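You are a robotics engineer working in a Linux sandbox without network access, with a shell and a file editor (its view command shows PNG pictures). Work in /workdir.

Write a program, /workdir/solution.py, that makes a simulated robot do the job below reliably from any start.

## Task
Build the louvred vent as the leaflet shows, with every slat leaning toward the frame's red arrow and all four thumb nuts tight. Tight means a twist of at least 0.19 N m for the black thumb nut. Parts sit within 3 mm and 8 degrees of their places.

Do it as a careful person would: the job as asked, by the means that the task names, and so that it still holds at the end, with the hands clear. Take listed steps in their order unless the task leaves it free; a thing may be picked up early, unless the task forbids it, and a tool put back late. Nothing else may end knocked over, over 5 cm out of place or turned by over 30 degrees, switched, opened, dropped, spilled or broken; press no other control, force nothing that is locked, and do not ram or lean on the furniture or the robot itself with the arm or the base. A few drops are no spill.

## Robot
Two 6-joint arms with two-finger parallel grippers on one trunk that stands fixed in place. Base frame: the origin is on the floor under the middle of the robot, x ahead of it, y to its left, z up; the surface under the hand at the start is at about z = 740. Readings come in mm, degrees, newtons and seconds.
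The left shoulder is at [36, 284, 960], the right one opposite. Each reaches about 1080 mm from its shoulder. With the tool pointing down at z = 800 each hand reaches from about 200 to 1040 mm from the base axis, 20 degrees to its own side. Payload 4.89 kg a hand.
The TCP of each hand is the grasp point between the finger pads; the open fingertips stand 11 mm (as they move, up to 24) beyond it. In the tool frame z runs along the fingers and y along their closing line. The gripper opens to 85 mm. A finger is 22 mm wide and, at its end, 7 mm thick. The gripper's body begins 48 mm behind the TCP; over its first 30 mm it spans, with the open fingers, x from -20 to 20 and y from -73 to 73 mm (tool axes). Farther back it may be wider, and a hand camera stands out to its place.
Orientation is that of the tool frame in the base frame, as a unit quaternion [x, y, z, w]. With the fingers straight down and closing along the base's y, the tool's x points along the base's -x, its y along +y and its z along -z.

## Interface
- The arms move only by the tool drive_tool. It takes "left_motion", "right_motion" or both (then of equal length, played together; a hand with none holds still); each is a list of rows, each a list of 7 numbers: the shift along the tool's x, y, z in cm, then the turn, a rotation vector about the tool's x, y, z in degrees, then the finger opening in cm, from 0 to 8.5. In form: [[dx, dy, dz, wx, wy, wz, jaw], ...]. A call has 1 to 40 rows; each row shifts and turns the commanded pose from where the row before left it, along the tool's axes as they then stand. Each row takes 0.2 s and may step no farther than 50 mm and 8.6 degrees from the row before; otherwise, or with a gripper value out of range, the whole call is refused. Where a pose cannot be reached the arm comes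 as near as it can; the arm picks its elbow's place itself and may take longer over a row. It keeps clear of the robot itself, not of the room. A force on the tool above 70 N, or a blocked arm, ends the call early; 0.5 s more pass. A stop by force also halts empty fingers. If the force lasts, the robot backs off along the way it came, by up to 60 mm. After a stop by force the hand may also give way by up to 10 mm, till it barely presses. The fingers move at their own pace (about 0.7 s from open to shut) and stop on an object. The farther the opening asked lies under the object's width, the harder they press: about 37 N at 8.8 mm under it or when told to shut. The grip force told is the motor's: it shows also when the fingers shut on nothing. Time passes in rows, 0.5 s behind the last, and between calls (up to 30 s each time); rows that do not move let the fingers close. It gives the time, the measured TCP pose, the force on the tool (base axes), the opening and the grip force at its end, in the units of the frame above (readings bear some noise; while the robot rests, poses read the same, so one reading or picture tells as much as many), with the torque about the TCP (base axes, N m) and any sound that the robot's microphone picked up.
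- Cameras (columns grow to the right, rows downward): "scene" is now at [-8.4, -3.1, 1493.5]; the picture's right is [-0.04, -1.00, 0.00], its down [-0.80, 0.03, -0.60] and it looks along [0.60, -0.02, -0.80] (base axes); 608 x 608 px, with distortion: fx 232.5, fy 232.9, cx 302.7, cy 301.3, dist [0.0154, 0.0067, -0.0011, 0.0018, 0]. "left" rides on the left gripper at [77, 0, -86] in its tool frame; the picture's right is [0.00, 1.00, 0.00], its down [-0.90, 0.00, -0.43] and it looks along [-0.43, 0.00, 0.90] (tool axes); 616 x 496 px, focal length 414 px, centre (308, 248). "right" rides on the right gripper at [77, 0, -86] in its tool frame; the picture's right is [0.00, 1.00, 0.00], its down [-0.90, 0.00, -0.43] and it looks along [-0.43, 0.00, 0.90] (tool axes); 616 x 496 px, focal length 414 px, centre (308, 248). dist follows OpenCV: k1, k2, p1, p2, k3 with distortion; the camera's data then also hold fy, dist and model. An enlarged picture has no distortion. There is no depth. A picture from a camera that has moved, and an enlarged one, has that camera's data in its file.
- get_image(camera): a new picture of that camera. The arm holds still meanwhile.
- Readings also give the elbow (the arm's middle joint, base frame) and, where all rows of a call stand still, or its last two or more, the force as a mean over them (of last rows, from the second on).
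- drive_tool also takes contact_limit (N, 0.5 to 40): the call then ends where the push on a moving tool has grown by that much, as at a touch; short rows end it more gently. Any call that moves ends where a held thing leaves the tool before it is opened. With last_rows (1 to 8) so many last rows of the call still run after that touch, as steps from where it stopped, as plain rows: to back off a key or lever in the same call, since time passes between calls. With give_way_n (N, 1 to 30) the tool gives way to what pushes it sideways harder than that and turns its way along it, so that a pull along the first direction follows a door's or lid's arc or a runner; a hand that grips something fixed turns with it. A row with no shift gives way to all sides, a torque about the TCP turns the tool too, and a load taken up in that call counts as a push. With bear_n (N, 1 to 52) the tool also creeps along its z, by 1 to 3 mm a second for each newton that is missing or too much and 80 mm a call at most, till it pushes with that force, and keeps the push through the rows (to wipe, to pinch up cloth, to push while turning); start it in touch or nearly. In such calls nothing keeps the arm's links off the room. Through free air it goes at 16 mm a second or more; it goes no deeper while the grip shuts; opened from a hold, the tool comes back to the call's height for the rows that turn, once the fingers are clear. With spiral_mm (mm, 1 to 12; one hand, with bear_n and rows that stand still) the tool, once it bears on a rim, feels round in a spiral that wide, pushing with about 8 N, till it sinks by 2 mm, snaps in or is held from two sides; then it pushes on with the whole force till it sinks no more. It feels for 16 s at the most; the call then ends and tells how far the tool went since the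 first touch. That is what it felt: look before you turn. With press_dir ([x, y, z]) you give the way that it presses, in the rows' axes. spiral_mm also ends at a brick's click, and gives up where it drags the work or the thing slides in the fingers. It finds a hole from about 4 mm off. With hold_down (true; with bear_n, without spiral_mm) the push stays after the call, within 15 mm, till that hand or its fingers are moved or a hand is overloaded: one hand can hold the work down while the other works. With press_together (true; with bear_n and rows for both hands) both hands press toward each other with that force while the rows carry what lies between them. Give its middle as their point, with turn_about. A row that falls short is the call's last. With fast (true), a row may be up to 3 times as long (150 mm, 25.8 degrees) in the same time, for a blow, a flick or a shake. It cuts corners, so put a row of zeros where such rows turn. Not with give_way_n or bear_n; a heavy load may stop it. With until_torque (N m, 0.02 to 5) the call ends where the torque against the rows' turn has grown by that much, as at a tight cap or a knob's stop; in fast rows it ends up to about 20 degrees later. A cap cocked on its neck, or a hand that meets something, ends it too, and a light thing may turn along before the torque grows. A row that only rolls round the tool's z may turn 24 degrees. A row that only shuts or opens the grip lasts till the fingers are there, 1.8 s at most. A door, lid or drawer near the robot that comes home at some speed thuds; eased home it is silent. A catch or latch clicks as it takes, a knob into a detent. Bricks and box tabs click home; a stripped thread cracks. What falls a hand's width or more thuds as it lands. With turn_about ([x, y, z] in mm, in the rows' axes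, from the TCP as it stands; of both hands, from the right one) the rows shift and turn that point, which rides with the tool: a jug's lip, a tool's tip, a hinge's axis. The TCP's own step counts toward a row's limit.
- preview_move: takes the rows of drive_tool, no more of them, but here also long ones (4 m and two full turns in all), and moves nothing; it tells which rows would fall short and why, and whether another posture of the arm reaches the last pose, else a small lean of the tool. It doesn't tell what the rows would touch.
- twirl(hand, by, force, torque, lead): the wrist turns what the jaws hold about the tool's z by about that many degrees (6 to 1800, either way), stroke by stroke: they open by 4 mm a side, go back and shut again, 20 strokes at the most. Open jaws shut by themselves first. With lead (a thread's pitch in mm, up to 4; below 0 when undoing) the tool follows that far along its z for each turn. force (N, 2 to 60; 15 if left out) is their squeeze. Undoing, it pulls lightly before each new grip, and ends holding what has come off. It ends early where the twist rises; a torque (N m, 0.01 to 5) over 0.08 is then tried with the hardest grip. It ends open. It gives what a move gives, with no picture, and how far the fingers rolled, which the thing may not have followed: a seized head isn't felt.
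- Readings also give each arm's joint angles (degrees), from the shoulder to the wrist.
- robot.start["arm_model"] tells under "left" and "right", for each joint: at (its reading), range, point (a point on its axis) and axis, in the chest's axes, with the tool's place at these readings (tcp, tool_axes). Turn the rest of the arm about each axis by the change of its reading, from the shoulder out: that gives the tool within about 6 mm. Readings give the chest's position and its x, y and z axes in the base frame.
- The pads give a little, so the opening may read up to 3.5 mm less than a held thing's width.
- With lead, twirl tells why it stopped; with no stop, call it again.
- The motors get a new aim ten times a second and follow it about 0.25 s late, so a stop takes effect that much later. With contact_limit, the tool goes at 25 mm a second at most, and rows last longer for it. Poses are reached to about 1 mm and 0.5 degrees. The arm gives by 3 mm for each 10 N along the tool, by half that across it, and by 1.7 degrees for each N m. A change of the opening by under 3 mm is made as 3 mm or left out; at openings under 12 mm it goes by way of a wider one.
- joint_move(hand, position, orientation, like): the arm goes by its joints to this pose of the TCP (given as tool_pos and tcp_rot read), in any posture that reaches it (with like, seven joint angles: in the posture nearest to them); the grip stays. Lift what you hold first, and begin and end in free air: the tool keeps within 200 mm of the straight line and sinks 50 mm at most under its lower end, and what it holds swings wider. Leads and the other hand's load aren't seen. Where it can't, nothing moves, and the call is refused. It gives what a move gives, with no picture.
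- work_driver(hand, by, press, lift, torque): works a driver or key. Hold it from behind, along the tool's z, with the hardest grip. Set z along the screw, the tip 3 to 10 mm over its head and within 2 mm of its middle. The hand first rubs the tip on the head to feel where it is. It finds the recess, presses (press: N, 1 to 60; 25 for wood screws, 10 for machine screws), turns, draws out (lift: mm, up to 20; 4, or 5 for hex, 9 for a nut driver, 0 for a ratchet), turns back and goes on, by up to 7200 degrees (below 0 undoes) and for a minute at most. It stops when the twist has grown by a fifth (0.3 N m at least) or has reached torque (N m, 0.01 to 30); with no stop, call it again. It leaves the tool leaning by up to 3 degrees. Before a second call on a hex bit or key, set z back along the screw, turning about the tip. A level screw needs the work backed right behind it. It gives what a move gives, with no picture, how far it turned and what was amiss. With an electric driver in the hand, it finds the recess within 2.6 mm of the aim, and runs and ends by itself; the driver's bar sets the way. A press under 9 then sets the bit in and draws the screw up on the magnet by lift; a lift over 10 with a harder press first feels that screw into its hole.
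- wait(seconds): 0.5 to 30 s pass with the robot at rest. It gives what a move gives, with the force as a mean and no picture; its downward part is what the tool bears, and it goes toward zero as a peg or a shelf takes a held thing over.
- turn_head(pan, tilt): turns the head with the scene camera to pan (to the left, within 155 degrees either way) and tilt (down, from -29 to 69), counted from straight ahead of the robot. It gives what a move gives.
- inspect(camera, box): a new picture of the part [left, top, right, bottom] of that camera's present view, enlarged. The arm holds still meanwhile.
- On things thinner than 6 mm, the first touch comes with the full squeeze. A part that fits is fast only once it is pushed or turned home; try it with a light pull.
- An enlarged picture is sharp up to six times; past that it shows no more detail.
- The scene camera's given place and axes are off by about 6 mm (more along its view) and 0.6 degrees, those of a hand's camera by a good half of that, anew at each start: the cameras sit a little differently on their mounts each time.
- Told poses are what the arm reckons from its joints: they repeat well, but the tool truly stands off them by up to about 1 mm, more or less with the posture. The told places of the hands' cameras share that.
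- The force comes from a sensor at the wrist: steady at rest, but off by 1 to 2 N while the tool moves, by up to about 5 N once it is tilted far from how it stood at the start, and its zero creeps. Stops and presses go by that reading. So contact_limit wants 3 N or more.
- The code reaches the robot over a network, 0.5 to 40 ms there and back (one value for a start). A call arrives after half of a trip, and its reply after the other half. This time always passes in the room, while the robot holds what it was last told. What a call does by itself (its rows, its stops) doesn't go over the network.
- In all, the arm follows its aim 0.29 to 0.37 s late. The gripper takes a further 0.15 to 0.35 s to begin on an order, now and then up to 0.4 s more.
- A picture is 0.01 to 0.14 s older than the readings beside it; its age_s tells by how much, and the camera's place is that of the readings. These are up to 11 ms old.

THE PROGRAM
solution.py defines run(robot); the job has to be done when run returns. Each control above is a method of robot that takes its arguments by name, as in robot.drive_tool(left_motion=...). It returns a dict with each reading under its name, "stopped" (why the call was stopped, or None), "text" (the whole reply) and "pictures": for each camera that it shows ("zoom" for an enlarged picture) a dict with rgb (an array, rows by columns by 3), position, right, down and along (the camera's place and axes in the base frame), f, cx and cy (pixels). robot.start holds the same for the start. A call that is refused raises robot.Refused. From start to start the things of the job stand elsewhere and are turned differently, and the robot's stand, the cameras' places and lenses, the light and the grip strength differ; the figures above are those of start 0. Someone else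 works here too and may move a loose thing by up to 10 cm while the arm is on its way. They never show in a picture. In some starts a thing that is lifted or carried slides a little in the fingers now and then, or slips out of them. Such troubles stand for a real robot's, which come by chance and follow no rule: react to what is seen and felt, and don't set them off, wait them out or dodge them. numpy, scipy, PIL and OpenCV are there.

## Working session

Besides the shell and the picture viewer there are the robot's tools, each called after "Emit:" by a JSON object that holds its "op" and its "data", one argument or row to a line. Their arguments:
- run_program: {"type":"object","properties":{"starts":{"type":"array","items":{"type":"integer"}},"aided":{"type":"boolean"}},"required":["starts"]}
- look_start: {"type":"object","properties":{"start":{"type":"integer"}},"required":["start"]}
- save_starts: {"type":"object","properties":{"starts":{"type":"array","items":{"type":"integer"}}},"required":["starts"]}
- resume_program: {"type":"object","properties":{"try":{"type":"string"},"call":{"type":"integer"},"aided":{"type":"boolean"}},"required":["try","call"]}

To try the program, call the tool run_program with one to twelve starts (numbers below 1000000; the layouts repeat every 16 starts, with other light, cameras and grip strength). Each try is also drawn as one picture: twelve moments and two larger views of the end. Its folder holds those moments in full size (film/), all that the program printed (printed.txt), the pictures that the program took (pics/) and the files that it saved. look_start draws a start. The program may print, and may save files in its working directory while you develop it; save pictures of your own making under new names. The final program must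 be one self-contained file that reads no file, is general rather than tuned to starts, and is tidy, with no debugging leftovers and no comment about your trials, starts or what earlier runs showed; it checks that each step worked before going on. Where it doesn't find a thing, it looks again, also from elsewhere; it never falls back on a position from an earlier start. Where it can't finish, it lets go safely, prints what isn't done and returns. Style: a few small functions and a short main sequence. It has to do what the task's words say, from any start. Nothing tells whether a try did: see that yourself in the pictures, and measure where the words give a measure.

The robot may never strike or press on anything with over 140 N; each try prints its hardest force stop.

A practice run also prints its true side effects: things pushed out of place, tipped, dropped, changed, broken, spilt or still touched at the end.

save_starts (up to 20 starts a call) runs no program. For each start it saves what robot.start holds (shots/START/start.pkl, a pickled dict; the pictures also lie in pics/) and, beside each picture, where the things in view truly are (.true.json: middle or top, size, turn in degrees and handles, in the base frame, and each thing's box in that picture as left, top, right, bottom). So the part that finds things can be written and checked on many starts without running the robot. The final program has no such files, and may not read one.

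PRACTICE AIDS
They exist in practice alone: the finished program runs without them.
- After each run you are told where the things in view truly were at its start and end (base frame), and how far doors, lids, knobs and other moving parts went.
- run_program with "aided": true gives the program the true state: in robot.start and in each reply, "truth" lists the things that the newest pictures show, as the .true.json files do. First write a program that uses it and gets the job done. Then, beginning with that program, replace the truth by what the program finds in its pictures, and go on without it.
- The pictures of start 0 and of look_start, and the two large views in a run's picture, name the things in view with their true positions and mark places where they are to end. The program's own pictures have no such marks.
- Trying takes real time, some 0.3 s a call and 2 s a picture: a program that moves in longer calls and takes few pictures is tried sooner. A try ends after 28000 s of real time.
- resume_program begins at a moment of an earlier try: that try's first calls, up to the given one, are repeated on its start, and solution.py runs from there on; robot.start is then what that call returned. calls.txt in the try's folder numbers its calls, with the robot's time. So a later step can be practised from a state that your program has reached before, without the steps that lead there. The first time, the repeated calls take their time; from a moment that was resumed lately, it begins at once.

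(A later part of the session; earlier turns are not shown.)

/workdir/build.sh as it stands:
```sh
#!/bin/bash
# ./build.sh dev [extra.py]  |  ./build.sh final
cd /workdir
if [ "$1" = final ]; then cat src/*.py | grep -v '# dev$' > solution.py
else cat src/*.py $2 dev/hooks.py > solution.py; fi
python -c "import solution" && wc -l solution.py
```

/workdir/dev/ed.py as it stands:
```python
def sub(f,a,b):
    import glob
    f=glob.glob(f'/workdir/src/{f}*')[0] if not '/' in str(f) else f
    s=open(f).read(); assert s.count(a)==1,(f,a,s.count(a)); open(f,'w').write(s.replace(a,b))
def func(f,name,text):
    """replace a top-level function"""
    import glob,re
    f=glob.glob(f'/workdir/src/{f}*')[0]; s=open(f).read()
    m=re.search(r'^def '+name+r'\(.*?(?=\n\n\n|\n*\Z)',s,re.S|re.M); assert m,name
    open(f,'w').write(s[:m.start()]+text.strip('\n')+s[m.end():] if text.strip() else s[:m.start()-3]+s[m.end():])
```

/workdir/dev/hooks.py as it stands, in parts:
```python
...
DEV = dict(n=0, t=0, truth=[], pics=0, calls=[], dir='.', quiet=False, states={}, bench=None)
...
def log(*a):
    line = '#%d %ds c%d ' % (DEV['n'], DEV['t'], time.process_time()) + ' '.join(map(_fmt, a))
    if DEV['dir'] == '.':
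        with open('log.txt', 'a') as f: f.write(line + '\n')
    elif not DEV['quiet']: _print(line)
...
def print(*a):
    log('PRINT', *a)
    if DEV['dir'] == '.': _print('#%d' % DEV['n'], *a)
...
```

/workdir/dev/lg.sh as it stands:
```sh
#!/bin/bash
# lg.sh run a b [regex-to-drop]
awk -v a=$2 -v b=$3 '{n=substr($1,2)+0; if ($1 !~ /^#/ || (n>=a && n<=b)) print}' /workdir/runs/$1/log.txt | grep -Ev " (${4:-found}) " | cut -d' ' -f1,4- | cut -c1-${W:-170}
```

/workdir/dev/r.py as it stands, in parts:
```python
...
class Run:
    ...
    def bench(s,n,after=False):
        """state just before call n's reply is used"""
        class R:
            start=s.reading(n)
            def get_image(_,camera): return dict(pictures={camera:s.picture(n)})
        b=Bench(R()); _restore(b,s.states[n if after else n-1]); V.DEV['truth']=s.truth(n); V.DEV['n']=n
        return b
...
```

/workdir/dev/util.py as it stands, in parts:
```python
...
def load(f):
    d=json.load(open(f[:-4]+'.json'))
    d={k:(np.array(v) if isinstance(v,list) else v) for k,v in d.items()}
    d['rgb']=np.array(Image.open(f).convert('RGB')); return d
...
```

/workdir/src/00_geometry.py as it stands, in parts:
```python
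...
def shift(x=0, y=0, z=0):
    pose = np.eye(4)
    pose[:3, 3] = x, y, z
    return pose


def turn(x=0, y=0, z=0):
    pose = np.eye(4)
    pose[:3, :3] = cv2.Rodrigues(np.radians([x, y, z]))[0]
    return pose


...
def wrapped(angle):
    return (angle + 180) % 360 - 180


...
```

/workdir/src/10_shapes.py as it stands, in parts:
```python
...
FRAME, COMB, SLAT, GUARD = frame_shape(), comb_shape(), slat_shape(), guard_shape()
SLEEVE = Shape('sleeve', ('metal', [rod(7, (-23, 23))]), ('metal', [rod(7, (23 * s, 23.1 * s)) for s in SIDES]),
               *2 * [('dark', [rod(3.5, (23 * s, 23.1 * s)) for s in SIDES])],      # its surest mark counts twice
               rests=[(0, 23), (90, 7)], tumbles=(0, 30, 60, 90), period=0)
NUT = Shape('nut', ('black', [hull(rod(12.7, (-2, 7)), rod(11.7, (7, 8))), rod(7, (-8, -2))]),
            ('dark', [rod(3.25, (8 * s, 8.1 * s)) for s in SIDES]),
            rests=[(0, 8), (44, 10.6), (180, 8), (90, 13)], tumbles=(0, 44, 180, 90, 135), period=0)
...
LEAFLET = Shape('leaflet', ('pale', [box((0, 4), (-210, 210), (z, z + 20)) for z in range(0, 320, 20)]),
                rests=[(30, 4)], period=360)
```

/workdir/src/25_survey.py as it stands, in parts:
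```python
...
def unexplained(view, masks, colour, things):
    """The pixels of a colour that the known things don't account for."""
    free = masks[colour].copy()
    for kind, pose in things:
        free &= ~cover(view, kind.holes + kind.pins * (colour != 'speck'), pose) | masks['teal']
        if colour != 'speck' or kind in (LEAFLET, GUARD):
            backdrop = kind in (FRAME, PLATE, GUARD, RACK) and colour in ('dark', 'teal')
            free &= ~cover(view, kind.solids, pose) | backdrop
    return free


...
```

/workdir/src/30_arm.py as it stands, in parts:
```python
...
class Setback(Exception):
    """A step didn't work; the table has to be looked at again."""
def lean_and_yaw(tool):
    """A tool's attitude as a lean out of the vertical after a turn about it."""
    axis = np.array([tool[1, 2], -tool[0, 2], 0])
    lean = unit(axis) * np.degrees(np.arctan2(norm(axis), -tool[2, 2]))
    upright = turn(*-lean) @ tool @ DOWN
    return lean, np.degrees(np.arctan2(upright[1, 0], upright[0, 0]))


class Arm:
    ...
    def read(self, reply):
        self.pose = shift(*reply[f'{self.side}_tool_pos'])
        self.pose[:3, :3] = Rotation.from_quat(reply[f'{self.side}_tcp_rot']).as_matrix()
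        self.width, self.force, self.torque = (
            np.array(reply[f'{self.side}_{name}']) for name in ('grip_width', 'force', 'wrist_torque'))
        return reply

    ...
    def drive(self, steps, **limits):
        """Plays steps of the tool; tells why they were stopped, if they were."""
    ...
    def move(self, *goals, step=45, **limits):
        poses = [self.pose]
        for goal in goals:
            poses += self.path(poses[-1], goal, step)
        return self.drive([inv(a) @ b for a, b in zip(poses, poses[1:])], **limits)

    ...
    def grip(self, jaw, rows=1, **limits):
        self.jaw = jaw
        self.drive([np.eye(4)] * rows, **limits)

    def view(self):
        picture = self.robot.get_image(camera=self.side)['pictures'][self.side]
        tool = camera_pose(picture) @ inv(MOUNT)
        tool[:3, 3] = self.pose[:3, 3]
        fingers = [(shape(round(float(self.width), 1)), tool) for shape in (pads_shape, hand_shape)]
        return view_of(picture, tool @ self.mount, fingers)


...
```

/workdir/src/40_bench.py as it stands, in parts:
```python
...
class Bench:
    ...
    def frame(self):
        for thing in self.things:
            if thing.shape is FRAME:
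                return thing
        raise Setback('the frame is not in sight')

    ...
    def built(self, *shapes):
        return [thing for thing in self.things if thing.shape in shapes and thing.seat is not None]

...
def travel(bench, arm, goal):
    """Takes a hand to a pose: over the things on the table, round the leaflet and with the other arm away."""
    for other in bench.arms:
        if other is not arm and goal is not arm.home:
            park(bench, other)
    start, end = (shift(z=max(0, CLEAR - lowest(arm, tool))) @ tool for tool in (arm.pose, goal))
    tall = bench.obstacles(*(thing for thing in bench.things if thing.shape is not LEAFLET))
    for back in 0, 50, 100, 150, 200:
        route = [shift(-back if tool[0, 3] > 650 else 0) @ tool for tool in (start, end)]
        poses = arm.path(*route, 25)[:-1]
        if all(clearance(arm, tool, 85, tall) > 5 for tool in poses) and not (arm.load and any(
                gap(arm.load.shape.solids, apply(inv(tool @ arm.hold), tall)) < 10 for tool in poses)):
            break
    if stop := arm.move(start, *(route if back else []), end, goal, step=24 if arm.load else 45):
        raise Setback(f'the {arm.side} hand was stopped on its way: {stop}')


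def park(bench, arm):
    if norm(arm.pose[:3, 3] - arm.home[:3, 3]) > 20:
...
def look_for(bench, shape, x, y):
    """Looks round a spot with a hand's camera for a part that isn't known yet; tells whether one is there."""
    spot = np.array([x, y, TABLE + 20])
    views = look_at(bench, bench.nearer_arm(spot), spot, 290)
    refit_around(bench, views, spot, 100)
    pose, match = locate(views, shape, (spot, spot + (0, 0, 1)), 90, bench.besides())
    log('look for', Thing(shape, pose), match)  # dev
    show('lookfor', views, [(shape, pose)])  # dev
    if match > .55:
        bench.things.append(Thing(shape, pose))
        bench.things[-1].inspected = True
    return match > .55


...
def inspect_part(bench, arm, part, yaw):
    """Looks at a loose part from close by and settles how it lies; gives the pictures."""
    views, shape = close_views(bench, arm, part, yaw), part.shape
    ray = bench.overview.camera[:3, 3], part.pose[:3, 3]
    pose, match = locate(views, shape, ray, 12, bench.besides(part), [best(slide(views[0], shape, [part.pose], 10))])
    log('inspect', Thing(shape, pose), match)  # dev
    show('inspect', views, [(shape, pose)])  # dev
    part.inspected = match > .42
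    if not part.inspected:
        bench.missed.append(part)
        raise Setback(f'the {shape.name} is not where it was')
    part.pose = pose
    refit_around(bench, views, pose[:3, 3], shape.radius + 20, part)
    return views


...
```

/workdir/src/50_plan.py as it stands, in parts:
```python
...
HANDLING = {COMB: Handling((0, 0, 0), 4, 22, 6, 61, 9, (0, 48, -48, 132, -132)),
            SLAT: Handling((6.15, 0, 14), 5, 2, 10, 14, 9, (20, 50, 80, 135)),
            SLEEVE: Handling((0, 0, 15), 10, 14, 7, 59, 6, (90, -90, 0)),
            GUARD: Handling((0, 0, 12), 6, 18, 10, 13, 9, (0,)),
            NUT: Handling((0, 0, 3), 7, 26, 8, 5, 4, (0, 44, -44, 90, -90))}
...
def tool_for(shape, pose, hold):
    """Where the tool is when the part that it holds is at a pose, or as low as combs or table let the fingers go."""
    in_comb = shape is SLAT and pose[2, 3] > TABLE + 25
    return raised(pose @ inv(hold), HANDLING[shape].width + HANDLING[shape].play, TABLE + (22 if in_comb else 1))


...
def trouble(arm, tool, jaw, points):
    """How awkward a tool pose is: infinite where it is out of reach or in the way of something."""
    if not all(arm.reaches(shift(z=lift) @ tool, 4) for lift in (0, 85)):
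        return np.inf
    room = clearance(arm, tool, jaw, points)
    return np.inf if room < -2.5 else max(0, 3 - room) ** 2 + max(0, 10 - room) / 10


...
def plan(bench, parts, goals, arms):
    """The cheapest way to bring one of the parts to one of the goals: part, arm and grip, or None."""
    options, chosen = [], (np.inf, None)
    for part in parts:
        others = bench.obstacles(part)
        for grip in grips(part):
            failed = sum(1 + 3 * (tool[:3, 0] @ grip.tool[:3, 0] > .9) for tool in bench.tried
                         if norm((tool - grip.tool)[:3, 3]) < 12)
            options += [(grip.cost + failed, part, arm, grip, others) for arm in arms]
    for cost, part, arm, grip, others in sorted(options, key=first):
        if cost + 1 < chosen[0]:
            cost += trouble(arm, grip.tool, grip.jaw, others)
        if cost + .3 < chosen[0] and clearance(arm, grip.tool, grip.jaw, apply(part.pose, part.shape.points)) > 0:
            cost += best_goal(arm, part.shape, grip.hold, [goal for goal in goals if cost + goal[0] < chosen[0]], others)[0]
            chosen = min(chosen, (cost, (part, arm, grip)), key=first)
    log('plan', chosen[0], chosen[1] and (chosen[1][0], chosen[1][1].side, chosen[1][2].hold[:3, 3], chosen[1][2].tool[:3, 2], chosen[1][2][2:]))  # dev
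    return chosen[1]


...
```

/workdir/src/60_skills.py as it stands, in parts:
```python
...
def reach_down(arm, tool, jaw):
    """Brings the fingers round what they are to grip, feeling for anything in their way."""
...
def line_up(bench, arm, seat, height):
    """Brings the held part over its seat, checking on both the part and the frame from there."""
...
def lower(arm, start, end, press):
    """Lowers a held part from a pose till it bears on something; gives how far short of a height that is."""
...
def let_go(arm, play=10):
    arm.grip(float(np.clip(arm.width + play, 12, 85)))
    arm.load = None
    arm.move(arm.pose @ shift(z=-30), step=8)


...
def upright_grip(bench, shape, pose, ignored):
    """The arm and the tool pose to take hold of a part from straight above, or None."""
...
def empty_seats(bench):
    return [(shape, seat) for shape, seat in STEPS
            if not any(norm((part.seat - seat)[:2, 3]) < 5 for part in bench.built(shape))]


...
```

View /workdir/runs/017_start11/v0360_survey.jpg

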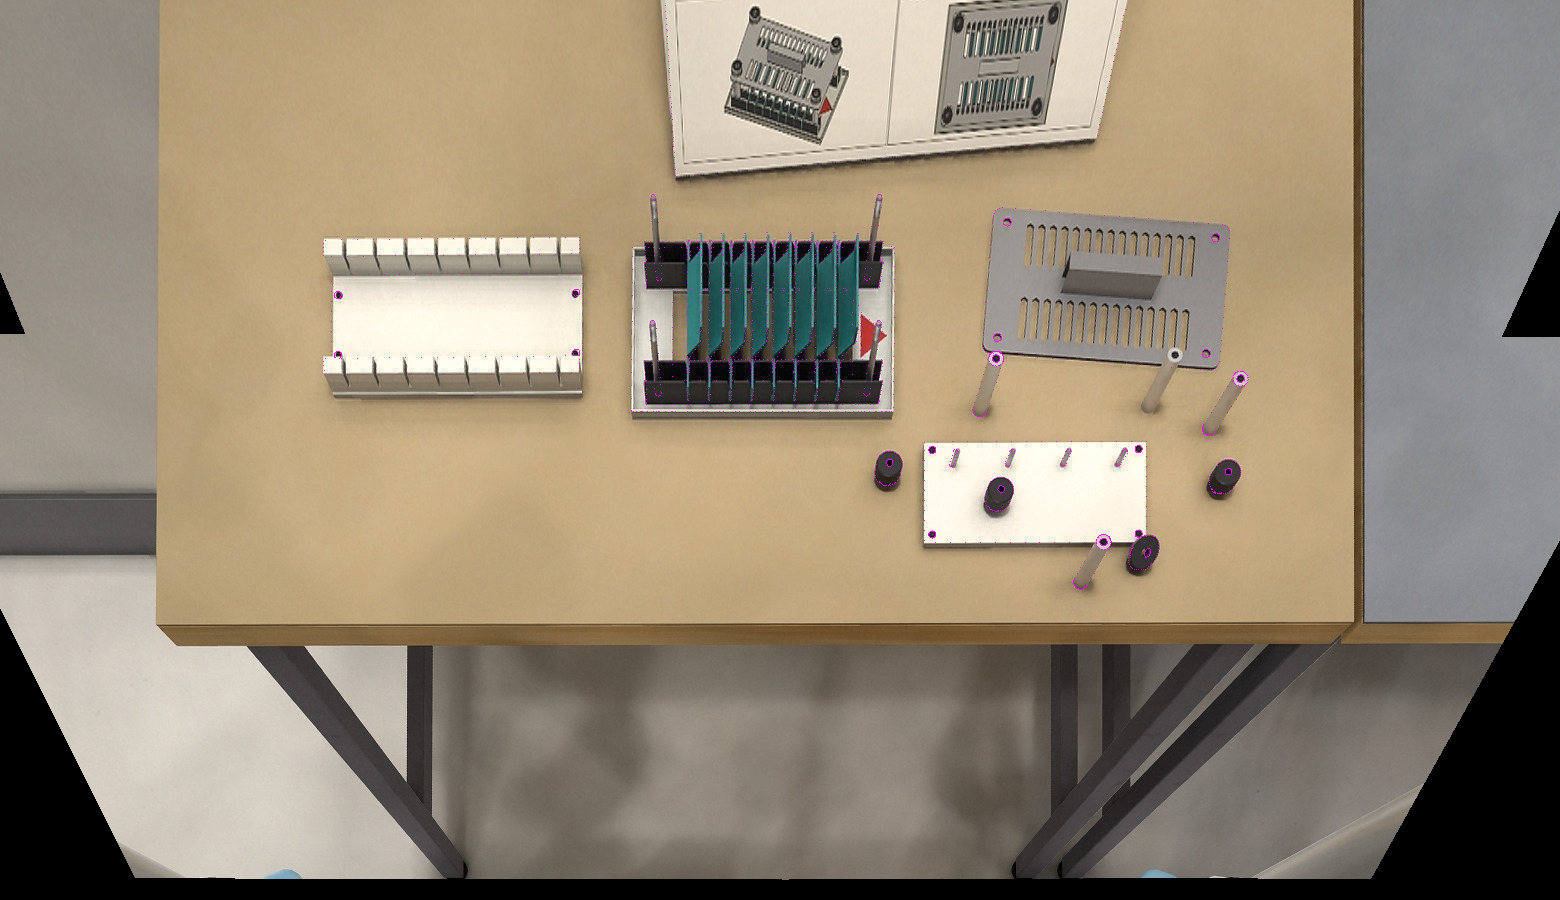

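```bash
cd /workdir/dev; python - <<'EOF'
from ed import *
sub('25',"kind in (LEAFLET, GUARD):","kind is LEAFLET:")
sub('50','''        if cost + 1 < chosen[0]:
            cost += trouble(arm, grip.tool, grip.jaw, others)
''','''        if cost + .7 > chosen[0]:
            break
        cost += trouble(arm, grip.tool, grip.jaw, others)
''')
sub('50','''options += [(grip.cost + failed, part, arm, grip, others) for arm in arms]''','''options += [(grip.cost + failed + max(0, norm(grip.tool[:3, 3] - arm.base) - 750) / 80, part, arm, grip, others)
                        for arm in arms]''')
sub('40','''        raise Setback(f'the {arm.side} hand was stopped on its way: {stop}')
''','''        raise Setback(f'the {arm.side} hand was stopped on its way: {stop}')
    if norm((goal - arm.pose)[:3, 3]) > 12:
        raise Setback(f'the {arm.side} hand does not reach {goal[:3, 3].round()}')
''')
sub('40','if match > .55:','if match > .62:')
sub('40','return match > .55','return match > .62')
sub('40','part.inspected = match > .42','part.inspected = match > (.42 if shape.period else .55)')
EOF
cd ..
cat > dev/x3.py <<'EOF'


# ---- dev: sleeve wiggle and torque experiment
STEPS = [s for s in STEPS if s[0] is not SLAT][:-2]
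def wiggle(arm, press):
    square = [(1, 0), (0, 1), (-1, 0), (-1, 0), (0, -1), (0, -1), (1, 0), (1, 0), (0, 1), (-1, 0)]
    arm.drive([shift(*(x, y, 0) @ arm.pose[:3, :3]) for x, y in square], bear_n=press, press_dir=arm.downward)
_insert = insert
def insert(bench, arm, seat):
    shape, use = arm.load.shape, HANDLING[arm.load.shape]
    if shape is SLEEVE:
        travel(bench, arm, shift(z=use.entry + 22) @ bench.frame.pose @ seat @ inv(arm.hold))
        for k, nudge in enumerate([(1, 0), (-1, 0), (0, 1), (0, -1)]):
            line_up(bench, arm, seat, use.entry + 22)
            over, place = arm.pose, bench.frame.pose @ shift(*nudge) @ seat; end = tool_for(shape, place, arm.hold)[2, 3]
            short = lower(arm, shift(z=use.entry + 5) @ place @ inv(arm.hold), end, use.press)
            if 8 < short < 54:
                p = arm.pose
                if (k + len(bench.built(SLEEVE))) % 2:
                    arm.grip(0, rows=5, bear_n=6, spiral_mm=1.5, press_dir=arm.downward); how = 'spiral ' + ' | '.join(l for l in DEV['calls'][-1][2]['text'].split('\n') if not l.startswith(('left', 'right', 'chest', 'head')))
                else:
                    wiggle(arm, 4); how = 'wiggle'
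                log('EXP', how, (arm.pose - p)[:3, 3], arm.force, 'short', arm.pose[2, 3] - end)
                if arm.pose[2, 3] - end > 3: lower(arm, arm.pose, end, use.press)
            arm.move(shift(z=over[2, 3] - arm.pose[2, 3]) @ arm.pose, step=5)
    _insert(bench, arm, seat)
def _yaws(bench, arm, nut):
    arm.view(); out = {}
    for t in DEV['truth']:
        if 'frame' in t['name'] or 'guard' in t['name'] or 'nut' in t['name'] and norm(t['centre'] - nut.pose[:3, 3]) < 20: out[t['name'][-5:]] = t['yaw'], t['centre']
    return out
_tighten = tighten
def tighten(bench, nut):
    _tighten(bench, nut)
    arm, tool = upright_grip(bench, *nut, nut)
    arm.jaw = 50; travel(bench, arm, shift(z=40) @ tool); reach_down(arm, tool, 36)
    rep = arm.read(bench.robot.wait(seconds=.5)); log('EXP open', arm.torque, _yaws(bench, arm, nut))
    arm.grip(0); rep = arm.read(bench.robot.wait(seconds=.5)); y0 = lean_and_yaw(arm.pose)[1]
    log('EXP shut', arm.torque, arm.force, rep[arm.side + '_grasp_force'])
    for step in (2, 2, 4, 4, 8):
        arm.drive([turn(z=step / 2)] * 2); ts = [arm.torque[2]]
        for _ in range(3): arm.read(bench.robot.wait(seconds=.5)); ts.append(arm.torque[2])
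        log('EXP turned', wrapped(y0 - lean_and_yaw(arm.pose)[1]), ts, arm.force, _yaws(bench, arm, nut))
        if abs(np.mean(ts)) > .33: break
    let_go(arm, 14)
def undone(bench): return [] if sum(n.tight for n in bench.built(NUT)) == 2 else ['x'] * (len(empty_seats(bench)) + 1)
EOF
./build.sh dev dev/x3.py
```

```text
1579 solution.py
```

Emit:
{"op": "run_program", "data": {
  "starts": [1,4],
  "aided": true
}}

```text
start 1: the program ran to its end; ended at 1369 s after 581 calls; force stops 0; side effects: none; picture: runs/018_start1/film.png
truly, at the start (base frame, mm): vent frame middle [725.0, -80.0, 771.0], turned -90.0 degrees; slotted comb middle [582.0, 168.0, 750.0], turned -89.0 degrees; slotted comb middle [640.0, 257.0, 750.0], turned -92.0 degrees; louvre slat middle [730.0, 431.0, 744.0], turned 23.0 degrees; louvre slat middle [775.0, 297.0, 769.0], turned 90.0 degrees; louvre slat middle [909.0, 334.0, 744.0], turned 165.0 degrees; louvre slat middle [775.0, 223.0, 769.0], turned -90.0 degrees; louvre slat middle [775.0, 193.0, 769.0], turned -90.0 degrees; louvre slat middle [544.0, -9.0, 744.0], turned -109.0 degrees; louvre slat middle [775.0, 133.0, 769.0], turned -90.0 degrees; louvre slat middle [775.0, 103.0, 769.0], turned -90.0 degrees; spacer sleeve middle [901.0, -124.0, 763.0], turned -18.0 degrees; spacer sleeve middle [845.0, -73.0, 763.0], turned 29.0 degrees; spacer sleeve middle [558.0, -556.0, 763.0], turned 111.0 degrees; spacer sleeve middle [595.0, -63.0, 763.0], turned -132.0 degrees; finger guard middle [880.0, -445.0, 751.0], turned 161.0 degrees
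truly, at the end (base frame, mm): vent frame middle [725.0, -80.0, 771.0], turned -90.0 degrees; slotted comb middle [783.0, -81.0, 752.0], turned -90.0 degrees; slotted comb middle [667.0, -80.0, 752.0], turned 90.0 degrees; louvre slat middle [730.0, 431.0, 744.0], turned 23.0 degrees; louvre slat middle [775.0, 297.0, 769.0], turned 90.0 degrees; louvre slat middle [909.0, 334.0, 744.0], turned 165.0 degrees; louvre slat middle [775.0, 223.0, 769.0], turned -90.0 degrees; louvre slat middle [775.0, 193.0, 769.0], turned -90.0 degrees; louvre slat middle [544.0, -9.0, 744.0], turned -109.0 degrees; louvre slat middle [775.0, 133.0, 769.0], turned -90.0 degrees; louvre slat middle [775.0, 103.0, 769.0], turned -90.0 degrees; spacer sleeve middle [667.0, 24.0, 767.0], turned 159.0 degrees; finger guard middle [726.0, -80.0, 801.0], turned 90.0 degrees; black thumb nut middle [833.0, -292.0, 748.0], turned 163.0 degrees; black thumb nut middle [782.0, -184.0, 800.0], turned -86.0 degrees; black thumb nut middle [599.0, -386.0, 754.0], turned -16.0 degrees
#111 Looking again: the right hand was stopped on its way: stopped in row 23 (right hand): the held thing left the tool; the commanded pose is now the measured one
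#436 Looking again: the right hand was stopped on its way: stopped in row 14 (right hand): the held thing left the tool; the commanded pose is now the measured one
#581 The vent is built and its nuts are tight.

start 4: the program ran to its end; ended at 1371 s after 618 calls; force stops 0; side effects: none; picture: runs/018_start4/film.png
truly, at the start (base frame, mm): vent frame middle [601.0, -26.0, 771.0], turned 81.0 degrees; slotted comb middle [541.0, 250.0, 750.0], turned 95.0 degrees; slotted comb middle [622.0, 249.0, 750.0], turned -90.0 degrees; louvre slat middle [775.0, 377.0, 769.0], turned 90.0 degrees; louvre slat middle [788.0, 466.0, 744.0], turned -148.0 degrees; louvre slat middle [678.0, 343.0, 744.0], turned 7.0 degrees; louvre slat middle [775.0, 273.0, 769.0], turned -90.0 degrees; louvre slat middle [775.0, 243.0, 769.0], turned -90.0 degrees; louvre slat middle [775.0, 213.0, 769.0], turned -90.0 degrees; louvre slat middle [793.0, 67.0, 744.0], turned 135.0 degrees; louvre slat middle [775.0, 153.0, 769.0], turned -90.0 degrees; spacer sleeve middle [525.0, -216.0, 763.0], turned 16.0 degrees; spacer sleeve middle [516.0, -308.0, 763.0], turned 22.0 degrees; spacer sleeve middle [681.0, -342.0, 763.0], turned 71.0 degrees; spacer sleeve middle [826.0, -102.0, 763.0], turned 15.0 degrees; finger guard middle [787.0, -325.0, 751.0], turned -92.0 degrees
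truly, at the end (base frame, mm): vent frame middle [600.0, -27.0, 771.0], turned 81.0 degrees; slotted comb middle [543.0, -17.0, 752.0], turned -99.0 degrees; slotted comb middle [657.0, -35.0, 752.0], turned 81.0 degrees; louvre slat middle [775.0, 377.0, 769.0], turned 90.0 degrees; louvre slat middle [788.0, 466.0, 744.0], turned -148.0 degrees; louvre slat middle [678.0, 343.0, 744.0], turned 7.0 degrees; louvre slat middle [775.0, 273.0, 769.0], turned -90.0 degrees; louvre slat middle [775.0, 243.0, 769.0], turned -90.0 degrees; louvre slat middle [775.0, 213.0, 769.0], turned -90.0 degrees; louvre slat middle [793.0, 67.0, 744.0], turned 135.0 degrees; louvre slat middle [775.0, 153.0, 769.0], turned -90.0 degrees; spacer sleeve middle [672.0, 67.0, 767.0], turned 61.0 degrees; spacer sleeve middle [558.0, 85.0, 767.0], turned 59.0 degrees; spacer sleeve middle [642.0, -138.0, 767.0], turned 105.0 degrees; finger guard middle [600.0, -27.0, 801.0], turned -99.0 degrees; black thumb nut middle [532.0, -470.0, 748.0], turned 18.0 degrees
#348 Looking again: the sleeve does not go in
#618 The vent is built and its nuts are tight.
```

```bash
cd /workdir; for s in 1 4; do grep -E "EXP|PRINT|look for|twirl|REFUSED" runs/018_start$s/log.txt | cut -d' ' -f1,4- | sed "s/'guard': ([^)]*),* *//; s/time_s: [0-9.]*//" | cut -c1-260; done
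```

```text
#111 PRINT Looking again: the right hand was stopped on its way: stopped in row 23 (right hand): the held thing left the tool; the commanded pose is now the measured one
#117 look for sleeve [ 624.1 -164.   746.5] yaw 91.4 tilt 90.1 pitch -0.0 (true [-0.1  0.  -0.5] y-178 t90) 0.79
#154 EXP wiggle [ 0.   0.1 -3.4] [-0.5 -0.1  1.2] short 41.94
#166 EXP spiral  | the left tool went since the first touch: [0.1, 0.1, -0.1] [  0.3   0.1 -39.2] [-1.  -2.5  7. ] short 0.01
#173 EXP wiggle [ 0.1  0.  -3. ] [-2.7 -1.1  1.6] short 43.01
#185 EXP it sank and bears again, or is held from two sides; the commanded pose is now the measured one [  1.3  -0.5 -38.9] [-1.   0.2  0.9] short -0.09
#224 EXP it sank and bears again, or is held from two sides; the commanded pose is now the measured one [  0.4   0.4 -46.2] [ 0.5 -0.1  1. ] short -0.15
#238 EXP it sank and bears again, or is held from two sides; the commanded pose is now the measured one [ -0.6  -0.2 -46.1] [1.  0.3 0.4] short -0.16
#245 EXP wiggle [-0.1 -0.3 -7.6] [ 2.   0.5 -0.5] short 38.34
#336 EXP spiral  [ -0.1   0.5 -53.7] [0.  6.3 3.3] short -0.25
#347 EXP it sank and bears again, or is held from two sides; the commanded pose is now the measured one [  0.    0.6 -46.5] [-0.1  1.   0.8] short -0.23
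#436 PRINT Looking again: the right hand was stopped on its way: stopped in row 14 (right hand): the held thing left the tool; the commanded pose is now the measured one
#442 look for nut [ 599.  -386.2  752.8] yaw -0.0 tilt -0.0 pitch -0.0 0.85
#482 twirl [ 782.8 -184.6  823.7] 1060.00 None 37.8
#483 twirl [ 782.6 -184.7  822.6] 900.00 None 35.9
#484 twirl [ 782.5 -184.7  822.7] 200.00 the twist at the wrist rose to the torque asked for 35.9
#496 EXP open [0.11 0.17 0.04] {'frame': (-90.0, [725.0, -80.0, 771.0]), 'b nut': (-77.0, [782.0, -185.0, 800.0])}
#498 EXP shut [-0.21  0.1  -0.06] [ 1.1 -2.8  0.3] 37.70
#503 EXP turned 1.95 [0.15 0.02 -0.09 -0.01] [0.1 1.5 0.4] {'frame': (-90.0, [725.0, -80.0, 771.0]), 'b nut': (-77.0, [782.0, -185.0, 800.0])}
#508 EXP turned 3.90 [-0.01 -0.07 -0.13 -0.04] [1.1 1.3 0.1] {'frame': (-90.0, [725.0, -80.0, 771.0]), 'b nut': (-76.0, [782.0, -185.0, 800.0])}
#513 EXP turned 7.69 [0.13 0.00 0.09 -0.06] [ 0.6 -0.6  0.3] {'frame': (-90.0, [725.0, -80.0, 771.0]), 'b nut': (-76.0, [782.0, -185.0, 800.0])}
#518 EXP turned 11.72 [0.36 0.20 0.13 0.06] [ 1.4 -0.9 -0.2] {'frame': (-90.0, [725.0, -80.0, 771.0]), 'b nut': (-79.0, [782.0, -185.0, 800.0])}
#523 EXP turned 19.58 [0.48 0.31 0.21 0.13] [-1.7 -2.1 -0.1] {'frame': (-90.0, [725.0, -80.0, 771.0]), 'b nut': (-87.0, [782.0, -185.0, 800.0])}
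#536 twirl [667.7  24.5 822.8] 1050.00 None 38.6
#537 twirl [667.8  24.1 820.4] 910.00 None 38.6
#538 twirl [667.3  24.1 820.4] 230.00 the twist at the wrist rose to the torque asked for 39.4
#551 EXP open [0.03 0.12 0.01] {'frame': (-90.0, [725.0, -80.0, 771.0]), }
#553 EXP shut [-0.08  0.08  0.01] [-1.5  2.   0.6] 37.80
#558 EXP turned 1.78 [0.13 -0.05 -0.03 -0.20] [ 0.8 -0.5  0.1] {'frame': (-90.0, [725.0, -80.0, 771.0]), }
#563 EXP turned 3.78 [0.08 -0.20 -0.14 -0.11] [ 0.2  0.8 -0.2] {'frame': (-90.0, [725.0, -80.0, 771.0]), }
#568 EXP turned 7.76 [0.17 0.01 -0.02 -0.13] [ 1.5  1.2 -0.2] {'frame': (-90.0, [725.0, -80.0, 771.0]), }
#573 EXP turned 11.60 [0.42 0.23 0.01 0.17] [1.2 1.9 0. ] {'frame': (-90.0, [725.0, -80.0, 771.0]), }
#578 EXP turned 19.56 [0.52 0.21 0.07 0.12] [ 1.4 -1.1  0.6] {'frame': (-90.0, [725.0, -80.0, 771.0]), }
#581 PRINT The vent is built and its nuts are tight.
#125 EXP it sank and bears again, or is held from two sides; the commanded pose is now the measured one [ -0.2   2.1 -45.7] [-0.1  0.5  1. ] short 0.80
#132 EXP wiggle [-0.2  0.2 -9.6] [ 1.8 -0.9  0.6] short 36.61
#174 EXP it sank and bears again, or is held from two sides; the commanded pose is now the measured one [  0.   -0.7 -46.1] [0.1 0.3 0.9] short 0.07
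#181 EXP wiggle [  0.5  -0.5 -13.2] [-0.4  0.7  0.3] short 26.17
#231 EXP wiggle [ -0.1  -1.  -12.7] [0.7 0.5 0. ] short 26.58
#243 EXP it sank and bears again, or is held from two sides; the commanded pose is now the measured one [ -0.1   0.3 -46. ] [0.4 0.3 0.4] short 0.87
#256 EXP it sank and bears again, or is held from two sides; the commanded pose is now the measured one [ -0.2  -0.2 -46.1] [-0.4  0.6  0.5] short 0.77
#294 EXP wiggle [-0.2 -0.1 -4.1] [-0.1  1.3 -0.1] short 42.02
#348 PRINT Looking again: the sleeve does not go in
#399 EXP wiggle [ 0.  -0.3 -3.3] [0.5 1.9 0.4] short 43.32
#412 EXP it sank and bears again, or is held from two sides; the commanded pose is now the measured one [  0.   -1.2 -45.8] [0.4 0.8 0.5] short 0.72
#522 twirl [558.8  85.2 823.8] 1050.00 None 35.9
#523 twirl [558.3  84.1 820.8] 900.00 None 35.9
#524 twirl [558.   84.3 820.7] 240.00 the twist at the wrist rose to the torque asked for 35.9
#536 EXP open [-0.06 -0.03  0.01] {'frame': (82.0, [600.0, -27.0, 771.0]), }
#538 EXP shut [0.08 0.03 0.06] [ 0.9 -0.8  0.4] 39.90
#543 EXP turned 1.81 [0.30 0.19 0.11 0.07] [-0.4 -1.1  1.8] {'frame': (82.0, [600.0, -27.0, 771.0]), }
#548 EXP turned 3.99 [0.36 0.25 0.19 0.17] [0.6 0.8 0.8] {'frame': (82.0, [600.0, -27.0, 771.0]), }
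#553 EXP turned 8.01 [0.24 0.14 0.07 0.06] [-0.4 -0.3  1.2] {'frame': (82.0, [600.0, -27.0, 771.0]), }
#558 EXP turned 12.24 [0.32 0.06 0.02 0.01] [-0.5  0.4  0.4] {'frame': (82.0, [600.0, -27.0, 771.0]), }
#563 EXP turned 20.38 [0.19 0.02 -0.04 -0.12] [ 0.2 -0.5  1.7] {'frame': (82.0, [600.0, -27.0, 771.0]), }
#574 twirl [ 642.9 -137.3  824.2] 1060.00 None 38.4
#575 twirl [ 642. -138.  823.] 900.00 None 38.4
#576 twirl [ 641.9 -138.1  823.2] 239.00 the twist at the wrist rose to the torque asked for 38.0
#588 EXP open [-0.1   0.09  0.01] {'frame': (81.0, [600.0, -27.0, 771.0]), }
#590 EXP shut [-0.04  0.05  0.13] [-0.1  2.7  0.6] 40.00
#595 EXP turned 1.98 [0.29 0.12 0.08 0.21] [0.3 1.6 0.3] {'frame': (81.0, [600.0, -27.0, 771.0]), }
#600 EXP turned 4.07 [0.38 0.18 0.20 0.15] [-0.1  0.7  0.3] {'frame': (81.0, [600.0, -27.0, 771.0]), }
#605 EXP turned 8.24 [0.32 0.09 0.04 0.00] [ 0.8 -0.9  0.1] {'frame': (81.0, [600.0, -27.0, 771.0]), }
#610 EXP turned 12.16 [0.23 0.17 0.05 0.05] [0.3 0.9 0.4] {'frame': (81.0, [600.0, -27.0, 771.0]), }
#615 EXP turned 20.53 [-0.04 0.00 -0.09 0.01] [0.2 1.2 0.3] {'frame': (81.0, [600.0, -27.0, 771.0]), }
#618 PRINT The vent is built and its nuts are tight.
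```

```bash
cd /workdir && W=140 dev/lg.sh 018_start4 275 348 'found|plan|stopped|overview|frame'; cat > solution.py <<'EOF'
def yaw(robot):
    t=robot.get_image(camera='right')['truth']
    return [(x['name'][-5:],x['yaw'],x['centre'][2]) for x in t if 'frame' in x['name'] or 'nut' in x['name'] and x['centre'][2]>790]
def run(robot):
    print(yaw(robot))
    for T in (.05,.1,.15,.19,.19,.24,.3,.3,.3,.35,.4):
        r=robot.twirl(hand='right',by=400,force=15,torque=T,lead=1)
        print(T,r['fingers rolled'],r['strokes'],(r['stopped'] or '')[:70],r['right_wrist_torque'][2],yaw(robot),[l for l in r['text'].split('\n') if 'sound' in l or 'crack' in l])
EOF
```

```text
#276 last look sleeve [ 826.  -102.   763.9] yaw -0.4 tilt 0.1 pitch 0.1 (true [-0.   0.  -0.9] y15 t0) 0.85
#279 at grip [-0.02 -0.5   0.15] [-0.1  0.5  0.4]
#280 gripped 13.2 [ 0.5  0.7 -0.1]
#281 lifted 13.2 [ 0.1  0.  -0.4] [0.   0.02 0.01]
#283 hold 0.2 0.0 0.0 -0.0 -0.0 -0.0 0.85 0.85 TRUE [ 0.4 -0.2 -0.1] tilt 1 height 46
#287 lowered, short by 59.22 [0.3 0.3 4.8] [-0.11  0.19  0.02]
#289 hold 0.1 -0.0 0.0 0.0 -0.0 -0.0 0.87 0.87 TRUE [-0.1  0.2  0.6] tilt 1 height 47
#293 lowered, short by 46.12 [-1.2 -0.1  7.8] [-0.04  0.07  0.03]
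#294 EXP wiggle [-0.2 -0.1 -4.1] [-0.1  1.3 -0.1] short 42.02
#299 lowered, short by 0.02 [-1.   3.4  5.4] [-0.06  0.04  0.  ]
#301 hold -0.1 0.0 -0.0 -0.1 0.0 0.0 0.84 0.84 TRUE [ 0.5 -0.6  0.5] tilt 0 height 46
#306 lowered, short by 0.13 [-0.3 -0.4  5.3] [-0.02  0.12  0.02]
#308 hold -0.0 0.0 -0.0 -0.0 0.0 0.0 0.85 0.85 TRUE [ 0.5 -0.4  0.2] tilt 1 height 46
#311 lowered, short by 59.13 [ 0.3 -0.1  5.3] [-0.06  0.19  0.01]
#314 hold 0.0 0.0 -0.0 -0.1 0.0 0.0 0.86 0.86 TRUE [-0.2 -0.   0.3] tilt 0 height 46
#318 lowered, short by 46.03 [-0.3  0.1  5.8] [-0.06  0.09  0.03]
#320 hold -0.0 -0.0 -0.0 0.1 0.0 0.0 0.87 0.87 TRUE [ 0.7 -0.1  0.1] tilt 1 height 46
#325 lowered, short by 46.13 [-0.9 -0.1  5.3] [-0.04 -0.02  0.03]
#327 hold 0.0 0.0 -0.0 0.0 0.0 0.0 0.86 0.86 TRUE [ 0.  -0.3 -0.1] tilt 1 height 47
#330 lowered, short by 59.03 [-0.4 -0.1  5.4] [-0.07  0.14  0.02]
#332 hold -0.0 -0.0 -0.0 0.0 0.0 0.0 0.86 0.86 TRUE [ 0.3 -0.7 -0. ] tilt 0 height 46
#336 lowered, short by 46.03 [-1.  -0.3  7.7] [-0.07  0.13  0.01]
#338 hold -0.0 -0.0 -0.0 0.1 0.0 0.0 0.87 0.87 TRUE [ 0.6 -0.7  0.1] tilt 0 height 46
#342 lowered, short by 46.13 [-1.1  0.3  5.4] [-0.13  0.01  0.  ]
#344 hold 0.0 0.0 -0.0 -0.0 0.0 0.0 0.87 0.87 TRUE [ 0.2 -0.4 -0.3] tilt 0 height 46
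#347 lowered, short by 56.03 [-2.7  0.   1.1] [-0.04  0.13  0.02]
#348 PRINT Looking again: the sleeve does not go in
```

Emit:
{"op": "resume_program", "data": {
  "try": "018_start1",
  "call": 483,
  "aided": true
}}

```text
start 1: the program ran to its end; ended at 1215 s after 23 calls; force stops 0; side effects: none; picture: runs/019_start1/film.png
truly, at the start (base frame, mm): vent frame middle [725.0, -80.0, 771.0], turned -90.0 degrees; slotted comb middle [582.0, 168.0, 750.0], turned -89.0 degrees; slotted comb middle [640.0, 257.0, 750.0], turned -92.0 degrees; louvre slat middle [730.0, 431.0, 744.0], turned 23.0 degrees; louvre slat middle [775.0, 297.0, 769.0], turned 90.0 degrees; louvre slat middle [909.0, 334.0, 744.0], turned 165.0 degrees; louvre slat middle [775.0, 223.0, 769.0], turned -90.0 degrees; louvre slat middle [775.0, 193.0, 769.0], turned -90.0 degrees; louvre slat middle [544.0, -9.0, 744.0], turned -109.0 degrees; louvre slat middle [775.0, 133.0, 769.0], turned -90.0 degrees; louvre slat middle [775.0, 103.0, 769.0], turned -90.0 degrees; spacer sleeve middle [901.0, -124.0, 763.0], turned -18.0 degrees; spacer sleeve middle [845.0, -73.0, 763.0], turned 29.0 degrees; spacer sleeve middle [558.0, -556.0, 763.0], turned 111.0 degrees; spacer sleeve middle [595.0, -63.0, 763.0], turned -132.0 degrees; finger guard middle [880.0, -445.0, 751.0], turned 161.0 degrees
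truly, at the end (base frame, mm): vent frame middle [725.0, -80.0, 771.0], turned -90.0 degrees; slotted comb middle [783.0, -81.0, 752.0], turned -90.0 degrees; slotted comb middle [667.0, -81.0, 752.0], turned 89.0 degrees; louvre slat middle [730.0, 431.0, 744.0], turned 23.0 degrees; louvre slat middle [775.0, 297.0, 769.0], turned 90.0 degrees; louvre slat middle [909.0, 334.0, 744.0], turned 165.0 degrees; louvre slat middle [775.0, 223.0, 769.0], turned -90.0 degrees; louvre slat middle [775.0, 193.0, 769.0], turned -90.0 degrees; louvre slat middle [544.0, -9.0, 744.0], turned -109.0 degrees; louvre slat middle [775.0, 133.0, 769.0], turned -90.0 degrees; louvre slat middle [775.0, 103.0, 769.0], turned -90.0 degrees; spacer sleeve middle [668.0, 24.0, 767.0], turned 159.0 degrees; finger guard middle [726.0, -81.0, 801.0], turned 90.0 degrees; black thumb nut middle [833.0, -292.0, 748.0], turned 163.0 degrees; black thumb nut middle [782.0, -185.0, 800.0], turned -88.0 degrees; black thumb nut middle [599.0, -386.0, 754.0], turned -16.0 degrees
[('frame', -90.0, 771.0)]
0.05 181.0 4 the twist at the wrist rose to the torque asked for 0.01 [('frame', -90.0, 771.0)] []
0.1 0.0 2 the twist at the wrist rose to the torque asked for 0.02 [('frame', -90.0, 771.0)] []
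0.15 0.0 2 the twist at the wrist rose to the torque asked for 0.02 [('frame', -90.0, 771.0)] []
0.19 0.0 2 the twist at the wrist rose to the torque asked for 0.02 [('frame', -90.0, 771.0)] []
0.19 0.0 2 the twist at the wrist rose to the torque asked for 0.02 [('frame', -90.0, 771.0)] []
0.24 0.0 2 the twist at the wrist rose to the torque asked for 0.02 [('frame', -90.0, 771.0)] []
0.3 0.0 2 the twist at the wrist rose to the torque asked for 0.02 [('frame', -90.0, 771.0)] []
0.3 0.0 2 the twist at the wrist rose to the torque asked for 0.0 [('frame', -90.0, 771.0)] []
0.3 0.0 2 the twist at the wrist rose to the torque asked for 0.02 [('frame', -90.0, 771.0)] []
0.35 0.0 2 the twist at the wrist rose to the torque asked for 0.01 [('frame', -90.0, 771.0)] []
0.4 0.0 2 the twist at the wrist rose to the torque asked for 0.02 [('frame', -90.0, 771.0)] []
```

```bash
cd /workdir && cat > solution.py <<'EOF'
import numpy as np
def yaw(robot):
    t=robot.inspect(camera='right',box=[258,260,358,370])['truth']
    return [x['yaw'] for x in t if 'nut' in x['name'] and x['centre'][2]>790]
def run(robot):
    def tw(by,T,f=15):
        r=robot.twirl(hand='right',by=by,force=f,torque=T,lead=1 if by>0 else -1)
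        print('twirl',by,T,r['fingers rolled'],r['strokes'],(r['stopped'] or '')[:40],yaw(robot))
    def rows(rs,**k): return robot.drive_tool(right_motion=[[0,0,0,0,0,a,j] for a,j in rs],**k)
    print(yaw(robot)); tw(110,.3)
    out=[]
    for i in range(24):
        if i%3==0: rows([(0,3.6)]); rows([(-12,3.6)]); rows([(0,0)])
        r=rows([(2,0)]*2); out.append((yaw(robot),r['right_wrist_torque'][2]))
        if out[-1][0] and -100<out[-1][0][0]<-66: break
    print(out); rows([(0,3.6)])
    for T in (.1,.15,.19,.24,.3,.3,.35): tw(90,T)
    rows([(0,0)]); r=rows([(1,0)]*15,until_torque=.25); print('until',r['stopped'],r['right_wrist_torque'],yaw(robot)); rows([(0,3.6)])
EOF
```

```text
(no output)
```

Emit:
{"op": "resume_program", "data": {
  "try": "018_start1",
  "call": 483,
  "aided": true
}}

```text
start 1: the program ran to its end; ended at 1229 s after 94 calls; force stops 0; side effects: none; picture: runs/020_start1/film.png
truly, at the start (base frame, mm): vent frame middle [725.0, -80.0, 771.0], turned -90.0 degrees; slotted comb middle [582.0, 168.0, 750.0], turned -89.0 degrees; slotted comb middle [640.0, 257.0, 750.0], turned -92.0 degrees; louvre slat middle [730.0, 431.0, 744.0], turned 23.0 degrees; louvre slat middle [775.0, 297.0, 769.0], turned 90.0 degrees; louvre slat middle [909.0, 334.0, 744.0], turned 165.0 degrees; louvre slat middle [775.0, 223.0, 769.0], turned -90.0 degrees; louvre slat middle [775.0, 193.0, 769.0], turned -90.0 degrees; louvre slat middle [544.0, -9.0, 744.0], turned -109.0 degrees; louvre slat middle [775.0, 133.0, 769.0], turned -90.0 degrees; louvre slat middle [775.0, 103.0, 769.0], turned -90.0 degrees; spacer sleeve middle [901.0, -124.0, 763.0], turned -18.0 degrees; spacer sleeve middle [845.0,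 -73.0, 763.0], turned 29.0 degrees; spacer sleeve middle [558.0, -556.0, 763.0], turned 111.0 degrees; spacer sleeve middle [595.0, -63.0, 763.0], turned -132.0 degrees; finger guard middle [880.0, -445.0, 751.0], turned 161.0 degrees
truly, at the end (base frame, mm): vent frame middle [725.0, -80.0, 771.0], turned -90.0 degrees; slotted comb middle [783.0, -81.0, 752.0], turned -90.0 degrees; slotted comb middle [667.0, -81.0, 752.0], turned 89.0 degrees; louvre slat middle [730.0, 431.0, 744.0], turned 23.0 degrees; louvre slat middle [775.0, 297.0, 769.0], turned 90.0 degrees; louvre slat middle [909.0, 334.0, 744.0], turned 165.0 degrees; louvre slat middle [775.0, 223.0, 769.0], turned -90.0 degrees; louvre slat middle [775.0, 193.0, 769.0], turned -90.0 degrees; louvre slat middle [544.0, -9.0, 744.0], turned -109.0 degrees; louvre slat middle [775.0, 133.0, 769.0], turned -90.0 degrees; louvre slat middle [775.0, 103.0, 769.0], turned -90.0 degrees; spacer sleeve middle [666.0, -184.0, 767.0], turned 154.0 degrees; spacer sleeve middle [782.0, -184.0, 767.0], turned 155.0 degrees; finger guard middle [726.0, -81.0, 801.0], turned 90.0 degrees; black thumb nut middle [833.0, -292.0, 748.0], turned 163.0 degrees; black thumb nut middle [782.0, -185.0, 800.0], turned -80.0 degrees
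[148.0]
twirl 110 0.3 110.0 2  [38.0]
[([34.0], 0.05), ([30.0], 0.06), ([26.0], 0.04), ([22.0], 0.05), ([18.0], 0.05), ([14.0], 0.05), ([10.0], 0.05), ([6.0], 0.05), ([2.0], 0.05), ([-2.0], 0.05), ([-6.0], 0.06), ([-10.0], 0.06), ([-14.0], 0.06), ([-18.0], 0.05), ([-22.0], 0.09), ([-26.0], 0.06), ([-30.0], 0.08), ([-34.0], 0.08), ([-38.0], 0.07), ([-42.0], 0.1), ([-46.0], 0.12), ([-49.0], 0.14), ([-53.0], 0.14), ([-57.0], 0.12)]
twirl 90 0.1 0.0 2 the twist at the wrist rose to the torqu [-58.0]
twirl 90 0.15 0.0 2 the twist at the wrist rose to the torqu [-59.0]
twirl 90 0.19 0.0 2 the twist at the wrist rose to the torqu [-62.0]
twirl 90 0.24 0.0 2 the twist at the wrist rose to the torqu [-67.0]
twirl 90 0.3 7.0 2 the twist at the wrist rose to the torqu [-74.0]
twirl 90 0.3 0.0 2 the twist at the wrist rose to the torqu [-77.0]
twirl 90 0.35 0.0 2 the twist at the wrist rose to the torqu [-80.0]
until stopped in row 3 (right hand): the torque grew by the amount asked; the commanded pose is now the measured one [-0.03, 0.05, -0.33] [-80.0]
```

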